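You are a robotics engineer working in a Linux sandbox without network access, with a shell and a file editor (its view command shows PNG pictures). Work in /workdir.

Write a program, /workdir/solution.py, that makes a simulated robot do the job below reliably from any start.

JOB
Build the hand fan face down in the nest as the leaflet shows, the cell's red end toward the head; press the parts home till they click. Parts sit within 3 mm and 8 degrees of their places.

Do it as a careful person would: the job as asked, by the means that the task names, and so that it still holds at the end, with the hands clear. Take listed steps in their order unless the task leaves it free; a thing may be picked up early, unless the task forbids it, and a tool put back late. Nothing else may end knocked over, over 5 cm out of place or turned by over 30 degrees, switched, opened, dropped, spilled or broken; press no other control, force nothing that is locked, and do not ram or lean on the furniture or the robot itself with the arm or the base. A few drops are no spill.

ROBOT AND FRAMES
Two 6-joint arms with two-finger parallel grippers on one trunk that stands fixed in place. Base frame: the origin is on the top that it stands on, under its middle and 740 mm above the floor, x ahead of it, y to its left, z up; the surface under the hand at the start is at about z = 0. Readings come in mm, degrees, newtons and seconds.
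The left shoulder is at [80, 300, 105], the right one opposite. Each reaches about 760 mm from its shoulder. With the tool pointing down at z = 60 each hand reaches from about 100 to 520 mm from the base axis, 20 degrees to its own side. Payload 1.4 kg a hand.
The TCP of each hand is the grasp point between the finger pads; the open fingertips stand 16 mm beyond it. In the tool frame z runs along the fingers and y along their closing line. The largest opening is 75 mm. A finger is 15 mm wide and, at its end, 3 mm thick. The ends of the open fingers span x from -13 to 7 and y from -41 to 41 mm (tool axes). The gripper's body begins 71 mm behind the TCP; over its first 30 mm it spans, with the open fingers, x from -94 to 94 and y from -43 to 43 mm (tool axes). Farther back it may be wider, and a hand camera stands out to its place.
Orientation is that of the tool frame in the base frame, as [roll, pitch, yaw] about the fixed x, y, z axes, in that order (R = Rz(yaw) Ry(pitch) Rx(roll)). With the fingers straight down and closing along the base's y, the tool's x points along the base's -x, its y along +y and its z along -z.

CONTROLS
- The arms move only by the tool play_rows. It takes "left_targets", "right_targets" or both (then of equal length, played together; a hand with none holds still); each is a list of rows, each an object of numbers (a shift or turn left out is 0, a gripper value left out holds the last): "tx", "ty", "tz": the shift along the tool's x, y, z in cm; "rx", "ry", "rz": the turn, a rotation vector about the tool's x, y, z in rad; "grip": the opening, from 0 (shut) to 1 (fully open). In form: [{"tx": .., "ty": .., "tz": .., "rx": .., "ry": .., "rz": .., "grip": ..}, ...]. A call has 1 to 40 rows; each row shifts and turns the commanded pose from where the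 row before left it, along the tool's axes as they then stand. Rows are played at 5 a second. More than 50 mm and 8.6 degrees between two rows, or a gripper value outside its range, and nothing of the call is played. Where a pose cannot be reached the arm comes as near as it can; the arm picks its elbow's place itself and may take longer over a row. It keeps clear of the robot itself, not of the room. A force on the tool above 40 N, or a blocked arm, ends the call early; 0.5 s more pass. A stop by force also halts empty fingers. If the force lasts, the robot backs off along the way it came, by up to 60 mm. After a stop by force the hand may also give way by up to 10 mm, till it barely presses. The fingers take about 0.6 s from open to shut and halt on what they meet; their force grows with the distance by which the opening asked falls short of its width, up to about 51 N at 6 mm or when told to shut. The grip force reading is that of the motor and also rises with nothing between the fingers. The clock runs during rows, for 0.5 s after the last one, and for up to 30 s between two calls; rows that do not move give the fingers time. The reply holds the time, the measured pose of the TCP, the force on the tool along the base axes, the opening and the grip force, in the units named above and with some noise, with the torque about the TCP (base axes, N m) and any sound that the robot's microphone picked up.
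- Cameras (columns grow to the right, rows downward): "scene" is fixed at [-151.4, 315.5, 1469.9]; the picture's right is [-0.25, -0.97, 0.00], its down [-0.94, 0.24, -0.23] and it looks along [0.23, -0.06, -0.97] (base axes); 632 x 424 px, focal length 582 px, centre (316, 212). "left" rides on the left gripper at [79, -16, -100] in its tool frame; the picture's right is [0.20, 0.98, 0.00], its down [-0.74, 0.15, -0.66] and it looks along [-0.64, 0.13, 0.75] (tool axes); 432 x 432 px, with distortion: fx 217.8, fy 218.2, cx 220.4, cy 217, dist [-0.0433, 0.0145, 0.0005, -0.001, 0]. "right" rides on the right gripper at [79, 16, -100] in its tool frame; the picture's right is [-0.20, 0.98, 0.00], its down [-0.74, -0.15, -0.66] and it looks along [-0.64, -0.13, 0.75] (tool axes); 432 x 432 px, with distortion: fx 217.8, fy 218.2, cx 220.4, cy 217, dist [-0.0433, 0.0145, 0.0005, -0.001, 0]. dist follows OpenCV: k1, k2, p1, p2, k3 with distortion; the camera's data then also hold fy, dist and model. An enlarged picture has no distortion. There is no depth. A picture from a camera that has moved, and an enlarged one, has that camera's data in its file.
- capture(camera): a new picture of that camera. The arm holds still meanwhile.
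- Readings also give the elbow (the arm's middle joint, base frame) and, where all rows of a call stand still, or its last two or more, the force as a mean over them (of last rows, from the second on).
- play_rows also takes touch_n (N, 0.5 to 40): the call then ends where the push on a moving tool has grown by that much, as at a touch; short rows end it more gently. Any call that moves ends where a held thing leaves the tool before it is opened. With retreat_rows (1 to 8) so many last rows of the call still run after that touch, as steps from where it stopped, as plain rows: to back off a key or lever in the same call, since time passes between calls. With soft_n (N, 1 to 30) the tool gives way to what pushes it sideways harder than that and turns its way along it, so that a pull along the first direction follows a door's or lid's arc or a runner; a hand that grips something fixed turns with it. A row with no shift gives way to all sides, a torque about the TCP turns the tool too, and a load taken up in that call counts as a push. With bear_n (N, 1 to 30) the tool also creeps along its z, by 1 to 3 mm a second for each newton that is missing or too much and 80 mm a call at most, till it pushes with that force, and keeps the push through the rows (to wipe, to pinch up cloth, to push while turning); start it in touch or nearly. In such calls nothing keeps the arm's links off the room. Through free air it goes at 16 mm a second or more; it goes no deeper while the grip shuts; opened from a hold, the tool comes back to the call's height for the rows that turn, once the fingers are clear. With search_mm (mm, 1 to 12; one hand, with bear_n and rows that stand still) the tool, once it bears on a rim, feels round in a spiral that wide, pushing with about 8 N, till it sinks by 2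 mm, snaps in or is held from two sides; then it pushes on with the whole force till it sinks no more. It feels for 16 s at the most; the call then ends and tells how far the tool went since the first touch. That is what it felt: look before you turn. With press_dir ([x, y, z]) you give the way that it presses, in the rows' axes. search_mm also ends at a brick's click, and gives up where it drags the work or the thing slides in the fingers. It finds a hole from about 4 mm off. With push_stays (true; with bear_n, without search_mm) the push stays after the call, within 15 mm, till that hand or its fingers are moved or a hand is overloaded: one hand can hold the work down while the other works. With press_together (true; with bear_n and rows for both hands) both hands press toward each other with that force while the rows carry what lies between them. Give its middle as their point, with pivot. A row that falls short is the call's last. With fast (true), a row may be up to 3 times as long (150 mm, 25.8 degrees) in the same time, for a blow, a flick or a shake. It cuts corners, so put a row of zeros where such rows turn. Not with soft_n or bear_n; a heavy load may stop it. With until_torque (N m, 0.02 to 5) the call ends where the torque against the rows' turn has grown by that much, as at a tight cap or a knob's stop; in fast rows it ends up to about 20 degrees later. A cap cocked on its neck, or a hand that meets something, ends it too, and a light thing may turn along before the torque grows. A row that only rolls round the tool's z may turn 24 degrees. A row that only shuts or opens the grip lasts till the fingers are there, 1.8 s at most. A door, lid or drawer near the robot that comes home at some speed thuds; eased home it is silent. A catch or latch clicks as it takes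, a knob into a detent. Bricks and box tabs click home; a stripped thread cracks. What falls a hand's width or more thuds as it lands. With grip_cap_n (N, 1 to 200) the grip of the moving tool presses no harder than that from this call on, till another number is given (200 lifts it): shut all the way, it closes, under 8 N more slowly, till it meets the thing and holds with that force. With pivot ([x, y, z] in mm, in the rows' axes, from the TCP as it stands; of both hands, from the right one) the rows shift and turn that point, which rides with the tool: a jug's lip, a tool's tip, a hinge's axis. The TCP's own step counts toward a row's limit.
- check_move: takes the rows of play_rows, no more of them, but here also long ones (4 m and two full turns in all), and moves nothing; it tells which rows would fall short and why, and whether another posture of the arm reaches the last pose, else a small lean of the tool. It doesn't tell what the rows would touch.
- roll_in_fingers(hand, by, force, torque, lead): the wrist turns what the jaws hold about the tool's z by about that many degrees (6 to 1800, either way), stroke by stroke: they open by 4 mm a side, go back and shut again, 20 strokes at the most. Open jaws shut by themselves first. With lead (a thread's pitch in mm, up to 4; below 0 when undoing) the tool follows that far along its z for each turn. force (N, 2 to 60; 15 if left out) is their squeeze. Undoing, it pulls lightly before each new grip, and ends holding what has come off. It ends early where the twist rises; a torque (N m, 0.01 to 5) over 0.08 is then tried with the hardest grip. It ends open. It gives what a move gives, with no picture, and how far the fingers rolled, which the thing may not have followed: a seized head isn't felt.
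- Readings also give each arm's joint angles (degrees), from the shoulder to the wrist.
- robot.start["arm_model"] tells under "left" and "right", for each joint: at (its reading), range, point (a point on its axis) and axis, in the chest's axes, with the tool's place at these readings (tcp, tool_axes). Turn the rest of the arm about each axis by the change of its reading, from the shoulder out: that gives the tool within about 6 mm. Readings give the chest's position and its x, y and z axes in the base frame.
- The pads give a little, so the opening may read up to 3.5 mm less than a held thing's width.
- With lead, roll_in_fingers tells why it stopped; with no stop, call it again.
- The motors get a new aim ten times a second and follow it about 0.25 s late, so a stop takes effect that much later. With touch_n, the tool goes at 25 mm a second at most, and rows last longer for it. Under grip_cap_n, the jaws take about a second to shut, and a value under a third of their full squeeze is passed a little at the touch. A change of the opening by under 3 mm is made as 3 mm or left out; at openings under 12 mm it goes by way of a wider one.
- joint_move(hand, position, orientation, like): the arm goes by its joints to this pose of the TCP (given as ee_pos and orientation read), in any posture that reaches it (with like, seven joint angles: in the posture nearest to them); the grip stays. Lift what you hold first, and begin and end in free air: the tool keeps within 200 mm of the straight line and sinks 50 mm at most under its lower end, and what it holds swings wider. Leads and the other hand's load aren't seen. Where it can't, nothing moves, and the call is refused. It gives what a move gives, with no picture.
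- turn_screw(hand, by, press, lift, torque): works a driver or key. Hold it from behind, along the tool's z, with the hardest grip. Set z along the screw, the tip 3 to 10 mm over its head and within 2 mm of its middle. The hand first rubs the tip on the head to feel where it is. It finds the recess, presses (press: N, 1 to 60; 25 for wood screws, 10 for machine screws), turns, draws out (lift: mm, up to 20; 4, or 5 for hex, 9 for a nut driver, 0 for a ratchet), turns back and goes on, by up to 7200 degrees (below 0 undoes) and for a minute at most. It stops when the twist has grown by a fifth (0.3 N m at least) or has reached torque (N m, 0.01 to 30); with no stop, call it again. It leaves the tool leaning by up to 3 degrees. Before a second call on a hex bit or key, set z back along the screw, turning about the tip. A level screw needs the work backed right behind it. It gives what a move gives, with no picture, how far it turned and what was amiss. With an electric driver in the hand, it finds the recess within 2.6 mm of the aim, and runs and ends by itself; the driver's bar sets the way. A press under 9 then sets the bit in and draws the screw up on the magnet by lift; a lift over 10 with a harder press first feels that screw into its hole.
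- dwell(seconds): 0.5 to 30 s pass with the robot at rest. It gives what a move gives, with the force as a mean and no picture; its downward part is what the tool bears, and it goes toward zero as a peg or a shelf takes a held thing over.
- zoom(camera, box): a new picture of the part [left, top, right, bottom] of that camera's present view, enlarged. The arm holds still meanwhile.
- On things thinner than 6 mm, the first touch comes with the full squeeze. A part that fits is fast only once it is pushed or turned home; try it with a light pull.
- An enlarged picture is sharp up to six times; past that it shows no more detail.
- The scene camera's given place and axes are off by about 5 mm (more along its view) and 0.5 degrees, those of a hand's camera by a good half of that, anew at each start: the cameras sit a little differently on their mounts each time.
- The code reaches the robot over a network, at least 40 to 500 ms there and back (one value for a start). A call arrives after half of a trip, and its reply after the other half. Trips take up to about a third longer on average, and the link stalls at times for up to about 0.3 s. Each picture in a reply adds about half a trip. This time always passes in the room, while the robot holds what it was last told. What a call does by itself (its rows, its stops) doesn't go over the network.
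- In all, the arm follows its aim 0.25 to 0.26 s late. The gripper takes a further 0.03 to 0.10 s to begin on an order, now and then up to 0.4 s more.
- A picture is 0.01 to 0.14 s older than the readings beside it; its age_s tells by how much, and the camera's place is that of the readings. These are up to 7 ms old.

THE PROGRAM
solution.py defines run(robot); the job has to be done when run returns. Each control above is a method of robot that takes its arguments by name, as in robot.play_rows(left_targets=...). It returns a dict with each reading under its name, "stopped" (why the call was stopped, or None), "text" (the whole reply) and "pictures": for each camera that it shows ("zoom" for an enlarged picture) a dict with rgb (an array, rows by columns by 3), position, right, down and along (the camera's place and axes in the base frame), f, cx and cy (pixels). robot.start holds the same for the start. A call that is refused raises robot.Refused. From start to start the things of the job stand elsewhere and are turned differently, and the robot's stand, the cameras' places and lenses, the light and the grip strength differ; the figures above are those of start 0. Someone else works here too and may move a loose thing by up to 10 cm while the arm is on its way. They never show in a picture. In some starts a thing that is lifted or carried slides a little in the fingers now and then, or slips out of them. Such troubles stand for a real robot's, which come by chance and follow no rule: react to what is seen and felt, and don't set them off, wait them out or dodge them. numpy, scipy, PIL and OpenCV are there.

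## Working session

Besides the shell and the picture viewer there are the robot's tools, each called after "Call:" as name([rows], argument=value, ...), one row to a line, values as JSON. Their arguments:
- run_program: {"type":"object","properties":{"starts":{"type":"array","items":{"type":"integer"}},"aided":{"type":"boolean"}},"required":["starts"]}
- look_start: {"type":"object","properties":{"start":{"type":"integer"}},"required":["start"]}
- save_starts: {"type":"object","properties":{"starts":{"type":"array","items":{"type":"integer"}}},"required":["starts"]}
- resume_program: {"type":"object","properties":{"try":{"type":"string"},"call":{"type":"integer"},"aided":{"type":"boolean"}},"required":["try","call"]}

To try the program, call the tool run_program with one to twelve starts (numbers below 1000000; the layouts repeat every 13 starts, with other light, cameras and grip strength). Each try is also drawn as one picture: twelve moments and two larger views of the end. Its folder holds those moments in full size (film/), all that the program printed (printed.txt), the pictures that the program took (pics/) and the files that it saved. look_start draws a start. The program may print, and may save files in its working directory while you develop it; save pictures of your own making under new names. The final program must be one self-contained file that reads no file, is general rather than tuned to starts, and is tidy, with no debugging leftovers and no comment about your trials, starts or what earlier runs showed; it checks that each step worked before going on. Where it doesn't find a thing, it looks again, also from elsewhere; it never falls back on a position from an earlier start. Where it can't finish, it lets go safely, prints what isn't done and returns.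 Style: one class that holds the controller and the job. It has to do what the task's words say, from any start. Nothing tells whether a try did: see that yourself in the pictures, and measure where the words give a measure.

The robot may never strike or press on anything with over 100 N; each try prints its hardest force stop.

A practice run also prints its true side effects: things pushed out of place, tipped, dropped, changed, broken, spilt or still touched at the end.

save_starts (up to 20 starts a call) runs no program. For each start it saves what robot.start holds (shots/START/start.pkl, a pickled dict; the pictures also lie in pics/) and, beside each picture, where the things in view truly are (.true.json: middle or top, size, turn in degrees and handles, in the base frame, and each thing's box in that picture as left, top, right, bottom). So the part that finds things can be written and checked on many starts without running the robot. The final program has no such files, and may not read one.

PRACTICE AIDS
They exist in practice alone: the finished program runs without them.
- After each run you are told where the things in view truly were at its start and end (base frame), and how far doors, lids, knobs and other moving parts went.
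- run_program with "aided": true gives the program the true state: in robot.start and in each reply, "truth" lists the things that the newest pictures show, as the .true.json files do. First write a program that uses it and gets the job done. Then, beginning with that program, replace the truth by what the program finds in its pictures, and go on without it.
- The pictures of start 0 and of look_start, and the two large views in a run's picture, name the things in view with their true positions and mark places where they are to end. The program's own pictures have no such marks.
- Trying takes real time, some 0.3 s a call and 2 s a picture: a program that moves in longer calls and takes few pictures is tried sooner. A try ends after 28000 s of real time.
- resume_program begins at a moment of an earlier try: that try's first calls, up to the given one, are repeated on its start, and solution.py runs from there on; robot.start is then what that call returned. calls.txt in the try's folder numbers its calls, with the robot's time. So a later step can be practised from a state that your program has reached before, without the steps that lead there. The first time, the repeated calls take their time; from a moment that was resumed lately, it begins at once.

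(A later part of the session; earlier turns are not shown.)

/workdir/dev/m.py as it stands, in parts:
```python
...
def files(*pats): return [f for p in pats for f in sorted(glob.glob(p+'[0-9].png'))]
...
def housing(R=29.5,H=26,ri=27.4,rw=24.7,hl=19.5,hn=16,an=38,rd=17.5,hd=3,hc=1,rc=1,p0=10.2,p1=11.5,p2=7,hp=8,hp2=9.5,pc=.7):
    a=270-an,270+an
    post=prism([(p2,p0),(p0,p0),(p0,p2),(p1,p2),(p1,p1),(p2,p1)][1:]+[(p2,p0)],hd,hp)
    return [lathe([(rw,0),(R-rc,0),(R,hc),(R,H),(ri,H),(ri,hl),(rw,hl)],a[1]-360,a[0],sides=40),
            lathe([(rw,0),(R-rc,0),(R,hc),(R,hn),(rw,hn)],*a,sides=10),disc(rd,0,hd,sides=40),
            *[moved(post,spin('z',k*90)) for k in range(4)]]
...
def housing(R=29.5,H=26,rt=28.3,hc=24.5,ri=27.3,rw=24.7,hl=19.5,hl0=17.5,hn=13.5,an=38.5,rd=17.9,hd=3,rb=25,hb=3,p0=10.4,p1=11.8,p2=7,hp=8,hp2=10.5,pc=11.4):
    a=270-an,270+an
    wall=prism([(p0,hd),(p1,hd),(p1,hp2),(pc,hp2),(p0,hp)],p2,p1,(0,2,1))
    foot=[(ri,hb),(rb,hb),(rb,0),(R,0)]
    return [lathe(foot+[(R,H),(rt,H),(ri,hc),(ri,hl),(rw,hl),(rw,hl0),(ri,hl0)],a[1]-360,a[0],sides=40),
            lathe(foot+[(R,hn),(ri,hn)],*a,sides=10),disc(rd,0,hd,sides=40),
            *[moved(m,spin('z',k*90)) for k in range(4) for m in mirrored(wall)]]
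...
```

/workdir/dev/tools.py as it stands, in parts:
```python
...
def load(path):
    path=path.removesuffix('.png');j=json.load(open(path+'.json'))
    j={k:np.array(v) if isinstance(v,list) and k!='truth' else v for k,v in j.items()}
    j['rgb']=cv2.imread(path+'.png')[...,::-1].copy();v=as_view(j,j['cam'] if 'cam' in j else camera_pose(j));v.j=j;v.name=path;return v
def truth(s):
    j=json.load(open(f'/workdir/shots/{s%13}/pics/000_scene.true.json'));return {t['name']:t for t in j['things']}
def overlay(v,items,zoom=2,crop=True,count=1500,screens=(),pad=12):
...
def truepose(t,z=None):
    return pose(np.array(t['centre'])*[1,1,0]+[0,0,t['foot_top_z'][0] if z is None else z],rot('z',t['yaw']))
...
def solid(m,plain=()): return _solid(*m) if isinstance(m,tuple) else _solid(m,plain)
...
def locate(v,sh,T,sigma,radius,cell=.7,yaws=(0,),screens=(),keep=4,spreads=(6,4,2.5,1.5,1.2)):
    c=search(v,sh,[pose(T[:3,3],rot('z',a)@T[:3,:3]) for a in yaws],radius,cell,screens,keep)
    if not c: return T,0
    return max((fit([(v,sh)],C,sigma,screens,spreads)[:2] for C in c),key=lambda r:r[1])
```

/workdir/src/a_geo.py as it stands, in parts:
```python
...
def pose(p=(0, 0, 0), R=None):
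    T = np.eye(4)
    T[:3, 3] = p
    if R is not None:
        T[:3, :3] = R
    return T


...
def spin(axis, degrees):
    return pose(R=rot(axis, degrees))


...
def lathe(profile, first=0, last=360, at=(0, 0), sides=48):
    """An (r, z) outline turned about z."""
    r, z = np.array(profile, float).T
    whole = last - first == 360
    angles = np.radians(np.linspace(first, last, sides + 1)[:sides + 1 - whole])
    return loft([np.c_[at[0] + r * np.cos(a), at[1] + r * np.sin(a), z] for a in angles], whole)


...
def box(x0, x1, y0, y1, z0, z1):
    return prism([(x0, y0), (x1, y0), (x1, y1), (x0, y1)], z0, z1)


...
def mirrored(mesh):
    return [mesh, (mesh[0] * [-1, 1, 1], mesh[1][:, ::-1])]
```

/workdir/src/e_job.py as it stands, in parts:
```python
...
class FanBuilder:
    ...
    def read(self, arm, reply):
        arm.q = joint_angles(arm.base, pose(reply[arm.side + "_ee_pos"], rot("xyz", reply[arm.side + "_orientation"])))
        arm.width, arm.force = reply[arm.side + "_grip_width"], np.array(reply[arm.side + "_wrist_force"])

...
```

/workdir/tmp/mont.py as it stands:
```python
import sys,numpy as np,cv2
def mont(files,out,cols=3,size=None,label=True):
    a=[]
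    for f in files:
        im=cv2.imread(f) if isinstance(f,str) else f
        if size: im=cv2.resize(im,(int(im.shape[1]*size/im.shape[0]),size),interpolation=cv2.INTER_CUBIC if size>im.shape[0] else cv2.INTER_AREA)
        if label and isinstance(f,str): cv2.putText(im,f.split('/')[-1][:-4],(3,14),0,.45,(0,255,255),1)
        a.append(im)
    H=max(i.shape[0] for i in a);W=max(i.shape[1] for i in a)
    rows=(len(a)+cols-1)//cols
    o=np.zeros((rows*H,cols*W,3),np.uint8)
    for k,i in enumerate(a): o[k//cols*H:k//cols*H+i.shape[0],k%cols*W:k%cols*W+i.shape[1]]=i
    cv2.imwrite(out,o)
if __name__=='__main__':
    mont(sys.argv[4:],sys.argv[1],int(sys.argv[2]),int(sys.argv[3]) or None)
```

View /workdir/tmp/a.png

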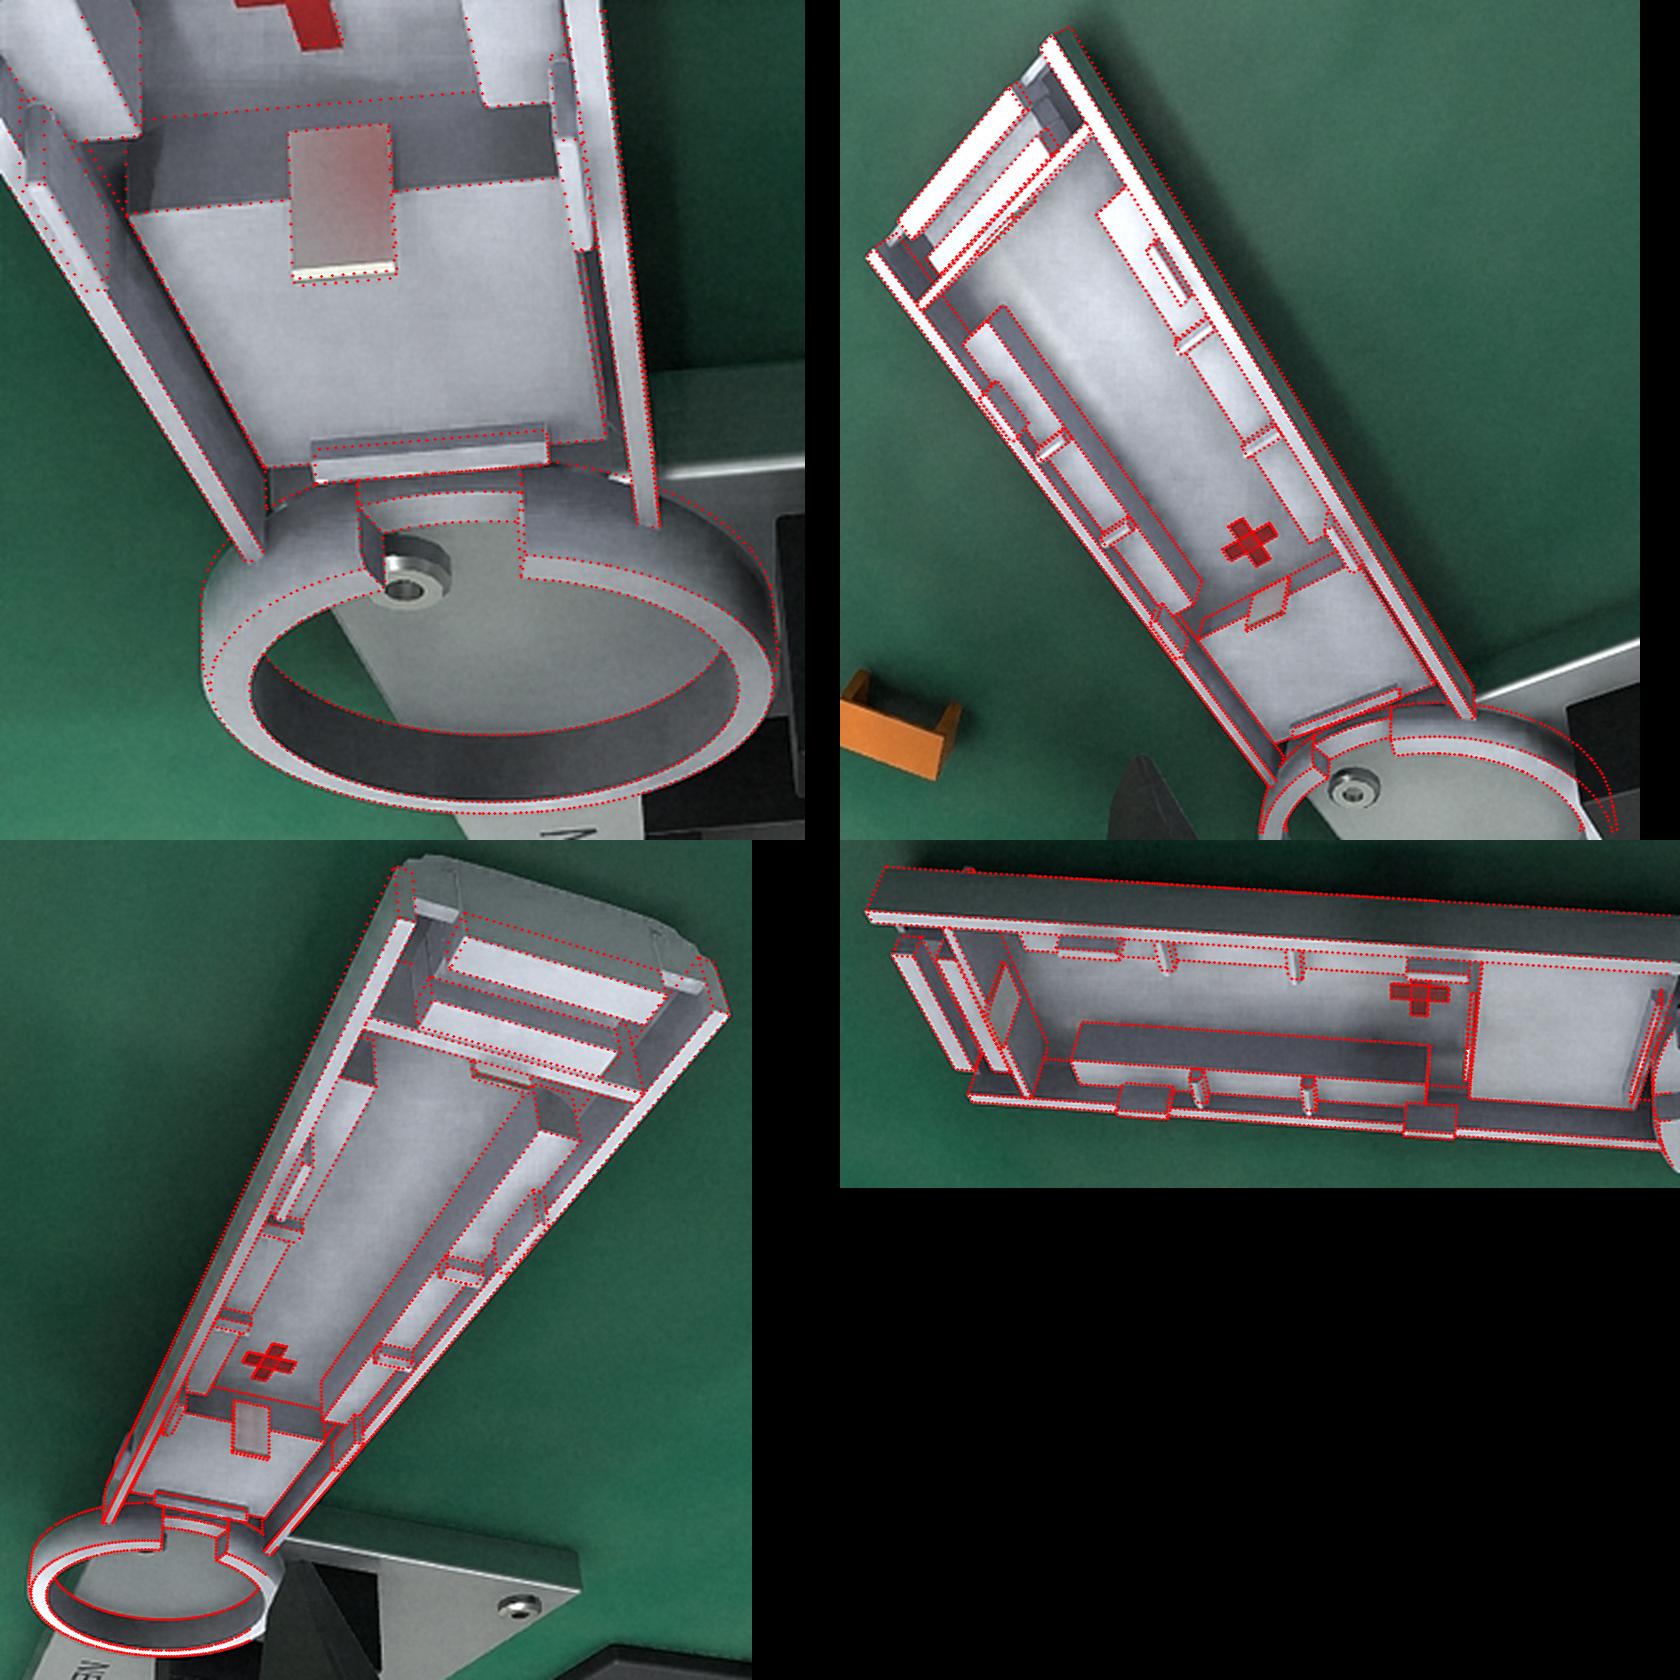

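```bash
cd /workdir && cat >> dev/m.py <<'E'
def shell(R=29.5,H=32,rt=28.2,hc=30.5,ri=27.3,hl=25,rw=24.5,y0=-130.4,X0=17.1,h0=5,X1=15,h1=8,X2=13,h2=10,X3=11,h3=12,y1=-130.4,cx=31,cy=3,c0=-12,c1=8):
    side=[(X0,0),(X0,h0),(X1,h0),(X1,h1),(X2,h1),(X2,h2),(X3,h2),(X3,h3)]
    return [lathe([(rw,0),(R,0),(R,H),(rt,H),(ri,hc),(ri,hl),(rw,hl)]),*[box(-x,x,y,-24,a,b) for x,y,a,b in((X0,y0,0,h0),(X1,y0,h0,h1),(X2,y0,h1,h2),(X3,y1,h2,h3))],*mirrored(box(R,cx,-cy,cy,c0,c1))]
E
cat > tmp/f6.py <<'E'
exec(open('dev/m.py').read())
t=truth(4)['open back shell'];print(t,truth(11)['open back shell'])
sh=solid(shell());out=[];D=[]
T0=truepose(t,0)@pose([0,50,13])@spin('x',6)
for f in files('runs/008_start4/my/shell'):
    v=load(f);T,q=locate(v,sh,T0,[10,10,8,3,3,4],40,1.5,(-8,-4,0,4,8),keep=8,spreads=(10,8,6,4,2.5,1.5));print(q,T[:3,3]);D.append(dict(v=v,T=T,sigma=[10,10,8,3,3,4]))
    out.append(overlay(v,[(sh,T)],840,count=1500))
v=load(R11+'shellb0');T,q=locate(v,sh,truepose(truth(11)['open back shell'],0)@pose([0,50,13])@spin('x',6),[4,4,3,1,1,3],12,1,(-3,0,3));out.append(overlay(v,[(sh,T)],840,count=3000));D.append(dict(v=v,T=T,sigma=[4,4,3,1,1,3]))
mont(out,'tmp/a.png',2)
E
time python3 tmp/f6.py
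```

```text
{'name': 'open back shell', 'centre': [385.0, -4.0, 17.0], 'size': [62.0, 160.0, 45.0], 'yaw': -26.0, 'tilt': 6, 'foot_top_z': [-14.0, 49.0], 'box': [415, 185, 456, 264]} {'name': 'open back shell', 'centre': [389.0, 43.0, 17.0], 'size': [62.0, 160.0, 45.0], 'yaw': -13.0, 'tilt': 6, 'foot_top_z': [-14.0, 49.0], 'box': [390, 201, 450, 277]}
0.5356312365740741 [404.54  41.06   9.79]
0.512759484737218 [403.42  37.74  11.44]
0.5403570337385365 [404.94  40.58  11.85]
real	0m2.333s
user	0m3.973s
sys	0m0.317s
```

View /workdir/tmp/a.png

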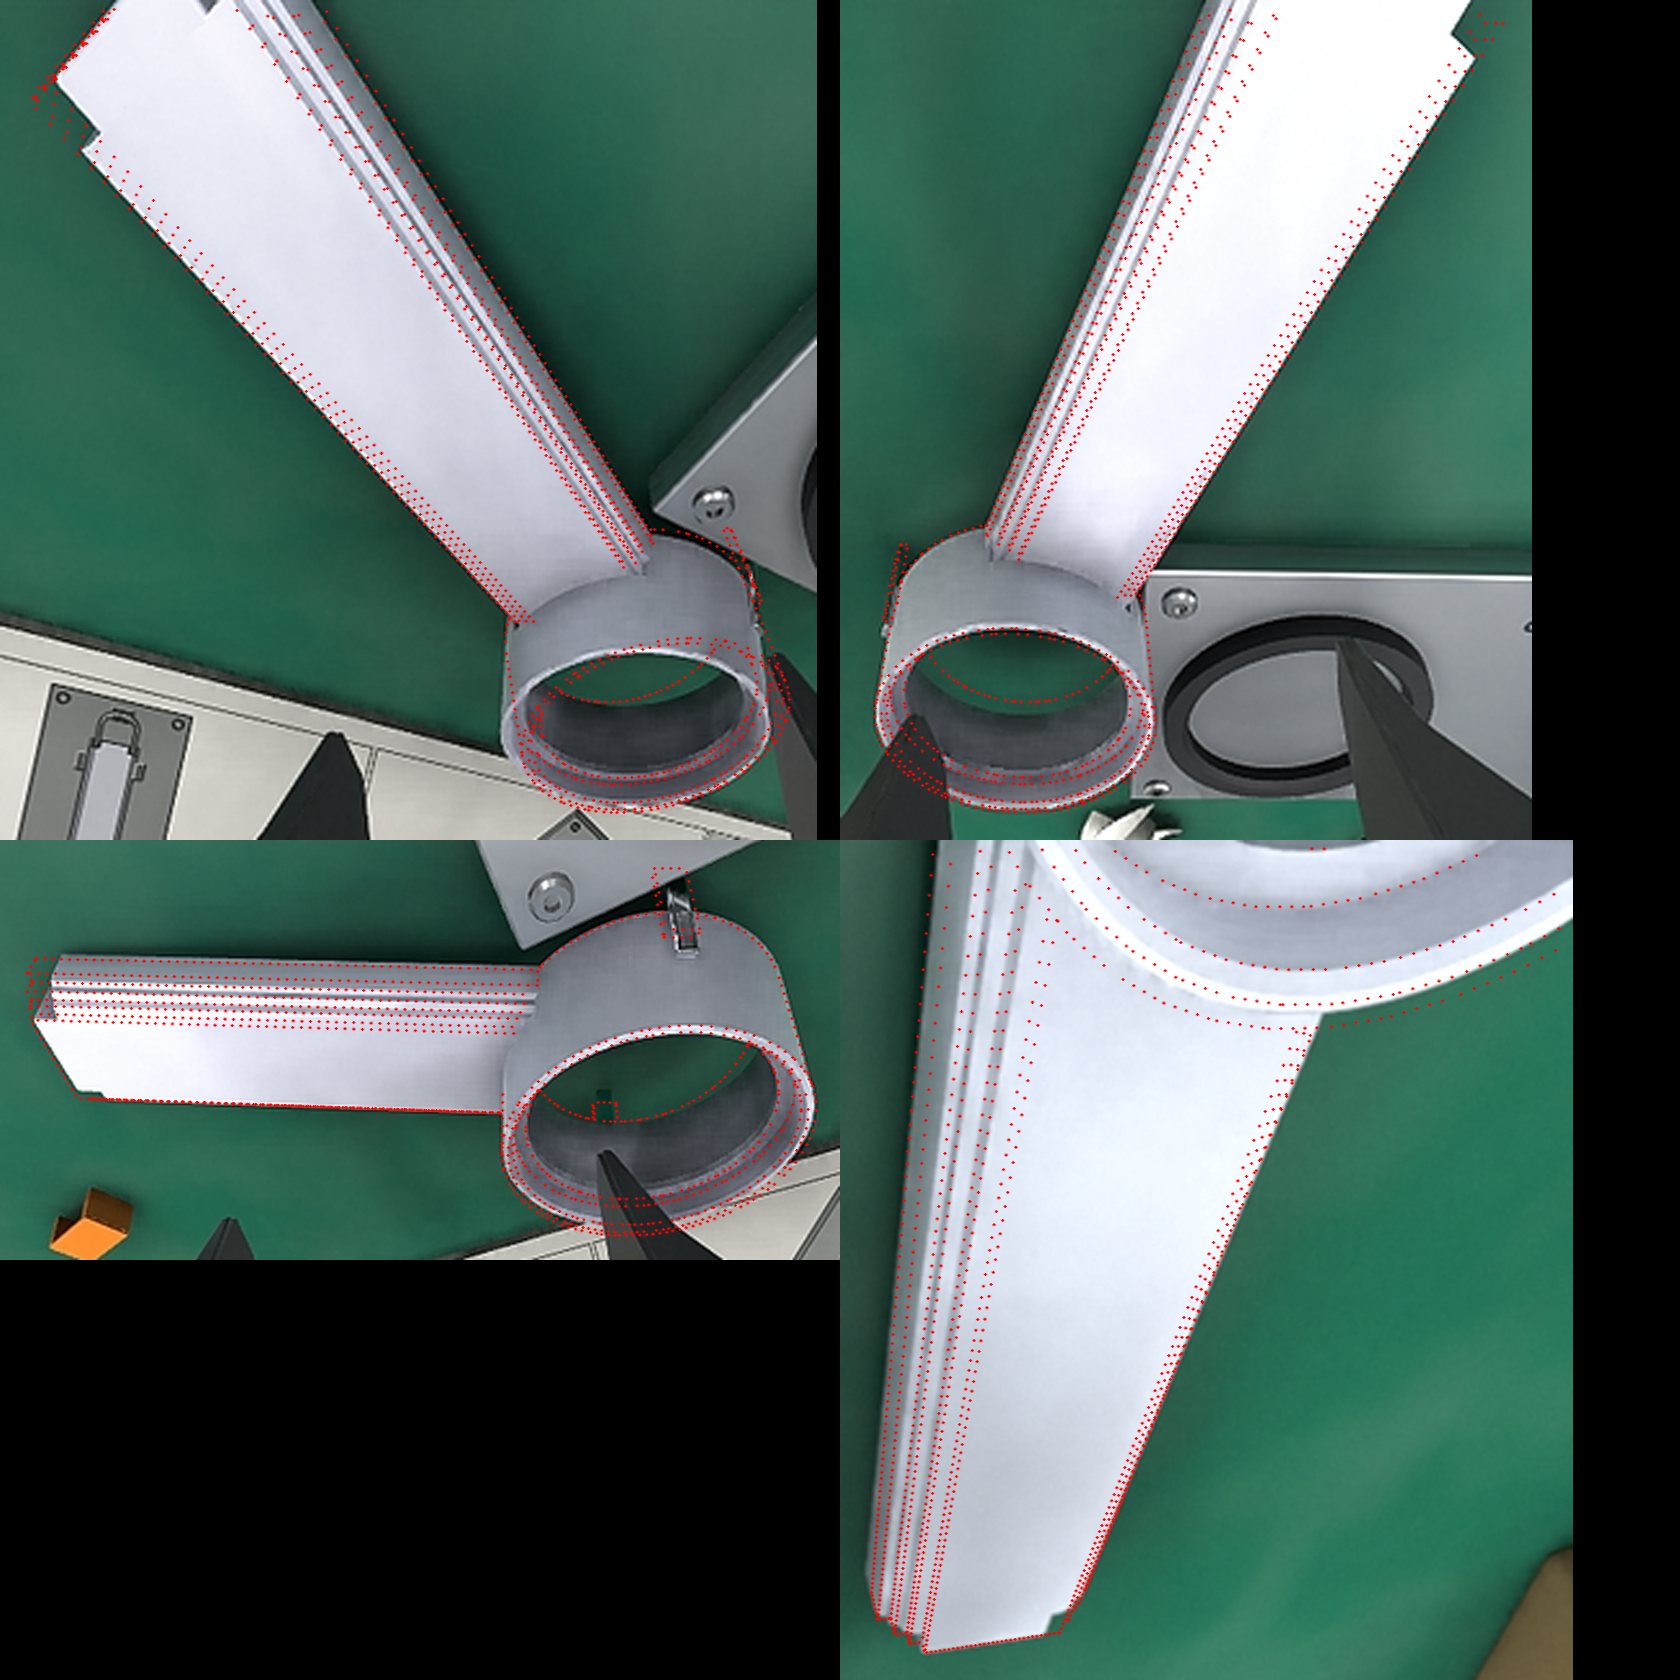

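```bash
cd /workdir
python3 - <<'E'
exec(open('dev/tools.py').read())
S={'front housing':'hou','ceramic cooler tile':'til','round grille':'gri','copper heat sink':'sin','small motor':'mot','small rotor':'rot','bare frame':'fra','banded cell':'cel','cell clamp':'cla','open back shell':'she','trim ring':'rin','parts pallet':'pal'}
for s in range(13):
    t=truth(s);print(s,' '.join('%s(%d,%d%s)'%(k,*t[n]['centre'][:2],',%d°'%t[n]['yaw'] if k in('she','fra','pal') else '') for n,k in S.items() if n in t and k!='til'))
print([k for k in truth(0)], [k for k in truth(1)])
E
cat tmp/kin3.py | head -30
```

```text
0 hou(170,53) gri(347,-78) sin(240,85) mot(113,460) rot(300,564) fra(156,598,15°) cel(186,-61) cla(383,266) she(348,109,19°) rin(9,130) pal(204,374,-123°)
1 hou(273,90) gri(126,-474) sin(19,-120) mot(401,-26) rot(121,194) fra(264,-62,-177°) cel(403,-300) cla(205,-106) she(324,-346,-13°) rin(236,-511)
2 hou(341,389) gri(252,92) sin(318,485) mot(343,288) rot(380,551) fra(132,525,148°) cel(128,80) cla(212,-17) she(352,11,5°) rin(352,-136) pal(210,342,-108°)
3 hou(244,163) gri(261,-462) sin(221,91) mot(30,94) rot(94,150) fra(365,14,13°) cel(380,-218) cla(237,-306) she(363,-361,-2°) rin(122,-544)
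4 hou(407,360) gri(244,-67) sin(362,254) mot(183,139) rot(375,161) fra(169,447,87°) cel(353,-254) cla(406,-132) she(385,-4,-26°) rin(84,-76) pal(269,209,-111°)
5 hou(280,80) gri(188,36) sin(375,290) mot(396,190) rot(316,284) fra(407,482,159°) cel(249,261) cla(35,129) she(425,-9,7°) rin(118,-157) pal(280,406,-105°)
6 hou(52,450) gri(96,81) sin(397,285) rot(192,500) fra(237,26,-159°) cla(119,-80) she(400,26,9°) rin(253,-127) pal(278,363,-106°)
7 hou(421,240) gri(195,95) sin(307,85) mot(84,151) fra(362,401,118°) cel(25,151) cla(229,-147) she(392,49,12°) rin(277,-28) pal(202,393,-74°)
8 hou(97,91) gri(255,-115) sin(421,420) mot(368,389) fra(357,277,-161°) cla(155,180) she(296,45,-25°) rin(345,-123) pal(237,335,-100°)
9 hou(352,278) gri(221,40) sin(407,182) mot(219,499) rot(408,501) fra(139,141,-91°) cel(113,-36) cla(124,58) she(412,51,3°) rin(210,-102) pal(225,336,-86°)
10 hou(118,449) gri(103,-86) sin(367,259) rot(138,228) fra(327,497,142°) cel(446,93) cla(270,64) she(350,8,-13°) rin(300,-186) pal(222,305,-102°)
11 hou(439,216) gri(135,9) sin(246,263) mot(120,234) rot(280,344) fra(382,417,7°) cel(332,264) cla(211,-151) she(389,43,-13°) rin(139,114) pal(187,377,-88°)
12 hou(267,520) gri(187,65) sin(430,269) mot(89,179) rot(164,248) fra(318,348,164°) cel(281,75) cla(397,204) she(391,53,7°) pal(191,376,-71°)
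['front housing', 'ceramic cooler tile', 'round grille', 'copper heat sink', 'small motor', 'small rotor', 'bare frame', 'driver board', 'banded cell', 'cell clamp', 'open back shell', 'trim ring', 'hand fan leaflet', 'carton of trim rings', 'parts pallet', 'carton of rotors'] ['front housing', 'ceramic cooler tile', 'round grille', 'copper heat sink', 'small motor', 'small rotor', 'bare frame', 'driver board', 'banded cell', 'cell clamp', 'wire loop', 'open back shell', 'trim ring', 'carton of front housings', 'carton of back shells', 'hand fan leaflet']
exec(open('dev/tools.py').read())
sets=[]
for s in(11,9):
    D=pickle.load(open(f'runs/014_start{s}/cal.pk','rb'))
    S=[];prev={'left':np.array([75,0,0,0,0,0.]),'right':np.array([-75,0,0,0,0,0.])}
    for side,q,seen,w in D['sights']:
        S.append((side,q,np.sign(q-prev[side]),seen,w));prev[side]=q
    sets.append((s,S,{k:(v[0],v[3]) for k,v in D['arms'].items()},D['nest']))
P,N=pickle.load(open('tmp/nest.pk','rb'))
for s in(11,3,4,9):
    S=[];prev=None;arms={}
    for s_,name,T,q in N:
        if s_!=s or '/nh' not in name: continue
        v=load(name);side='left' if s!=3 else 'right';base=np.array([60,300 if s!=3 else -300.])
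        st=pickle.load(open(f'shots/{s}/start.pkl','rb'))
        X0=inv(pose(st[side+'_ee_pos'],rot('xyz',st[side+'_orientation'])))@camera_pose(st['pictures'][side]);arms[side]=(base,X0)
        qq=joint_angles(base,v.T@inv(X0))
        _,_,C=fit([(v,solid(nest()))],T,[20,20,20,4,4,4],[(gripper(75,2),v.j['T'])],(1.2,))
        w=np.linalg.cholesky(np.linalg.inv(4*C+spread_of([.5,.5,.4,.1,.1,.1]))).T
        S.append((side,qq,np.sign(qq-prev) if prev is not None else np.zeros(6),inv(v.T)@T,w));prev=qq;T0=T
    sets.append((100+s,S,arms,pose([*T0[:2,3],0],rot('z',-90))))
pickle.dump(sets,open('tmp/sets.pk','wb'));print([len(s[1]) for s in sets])
```

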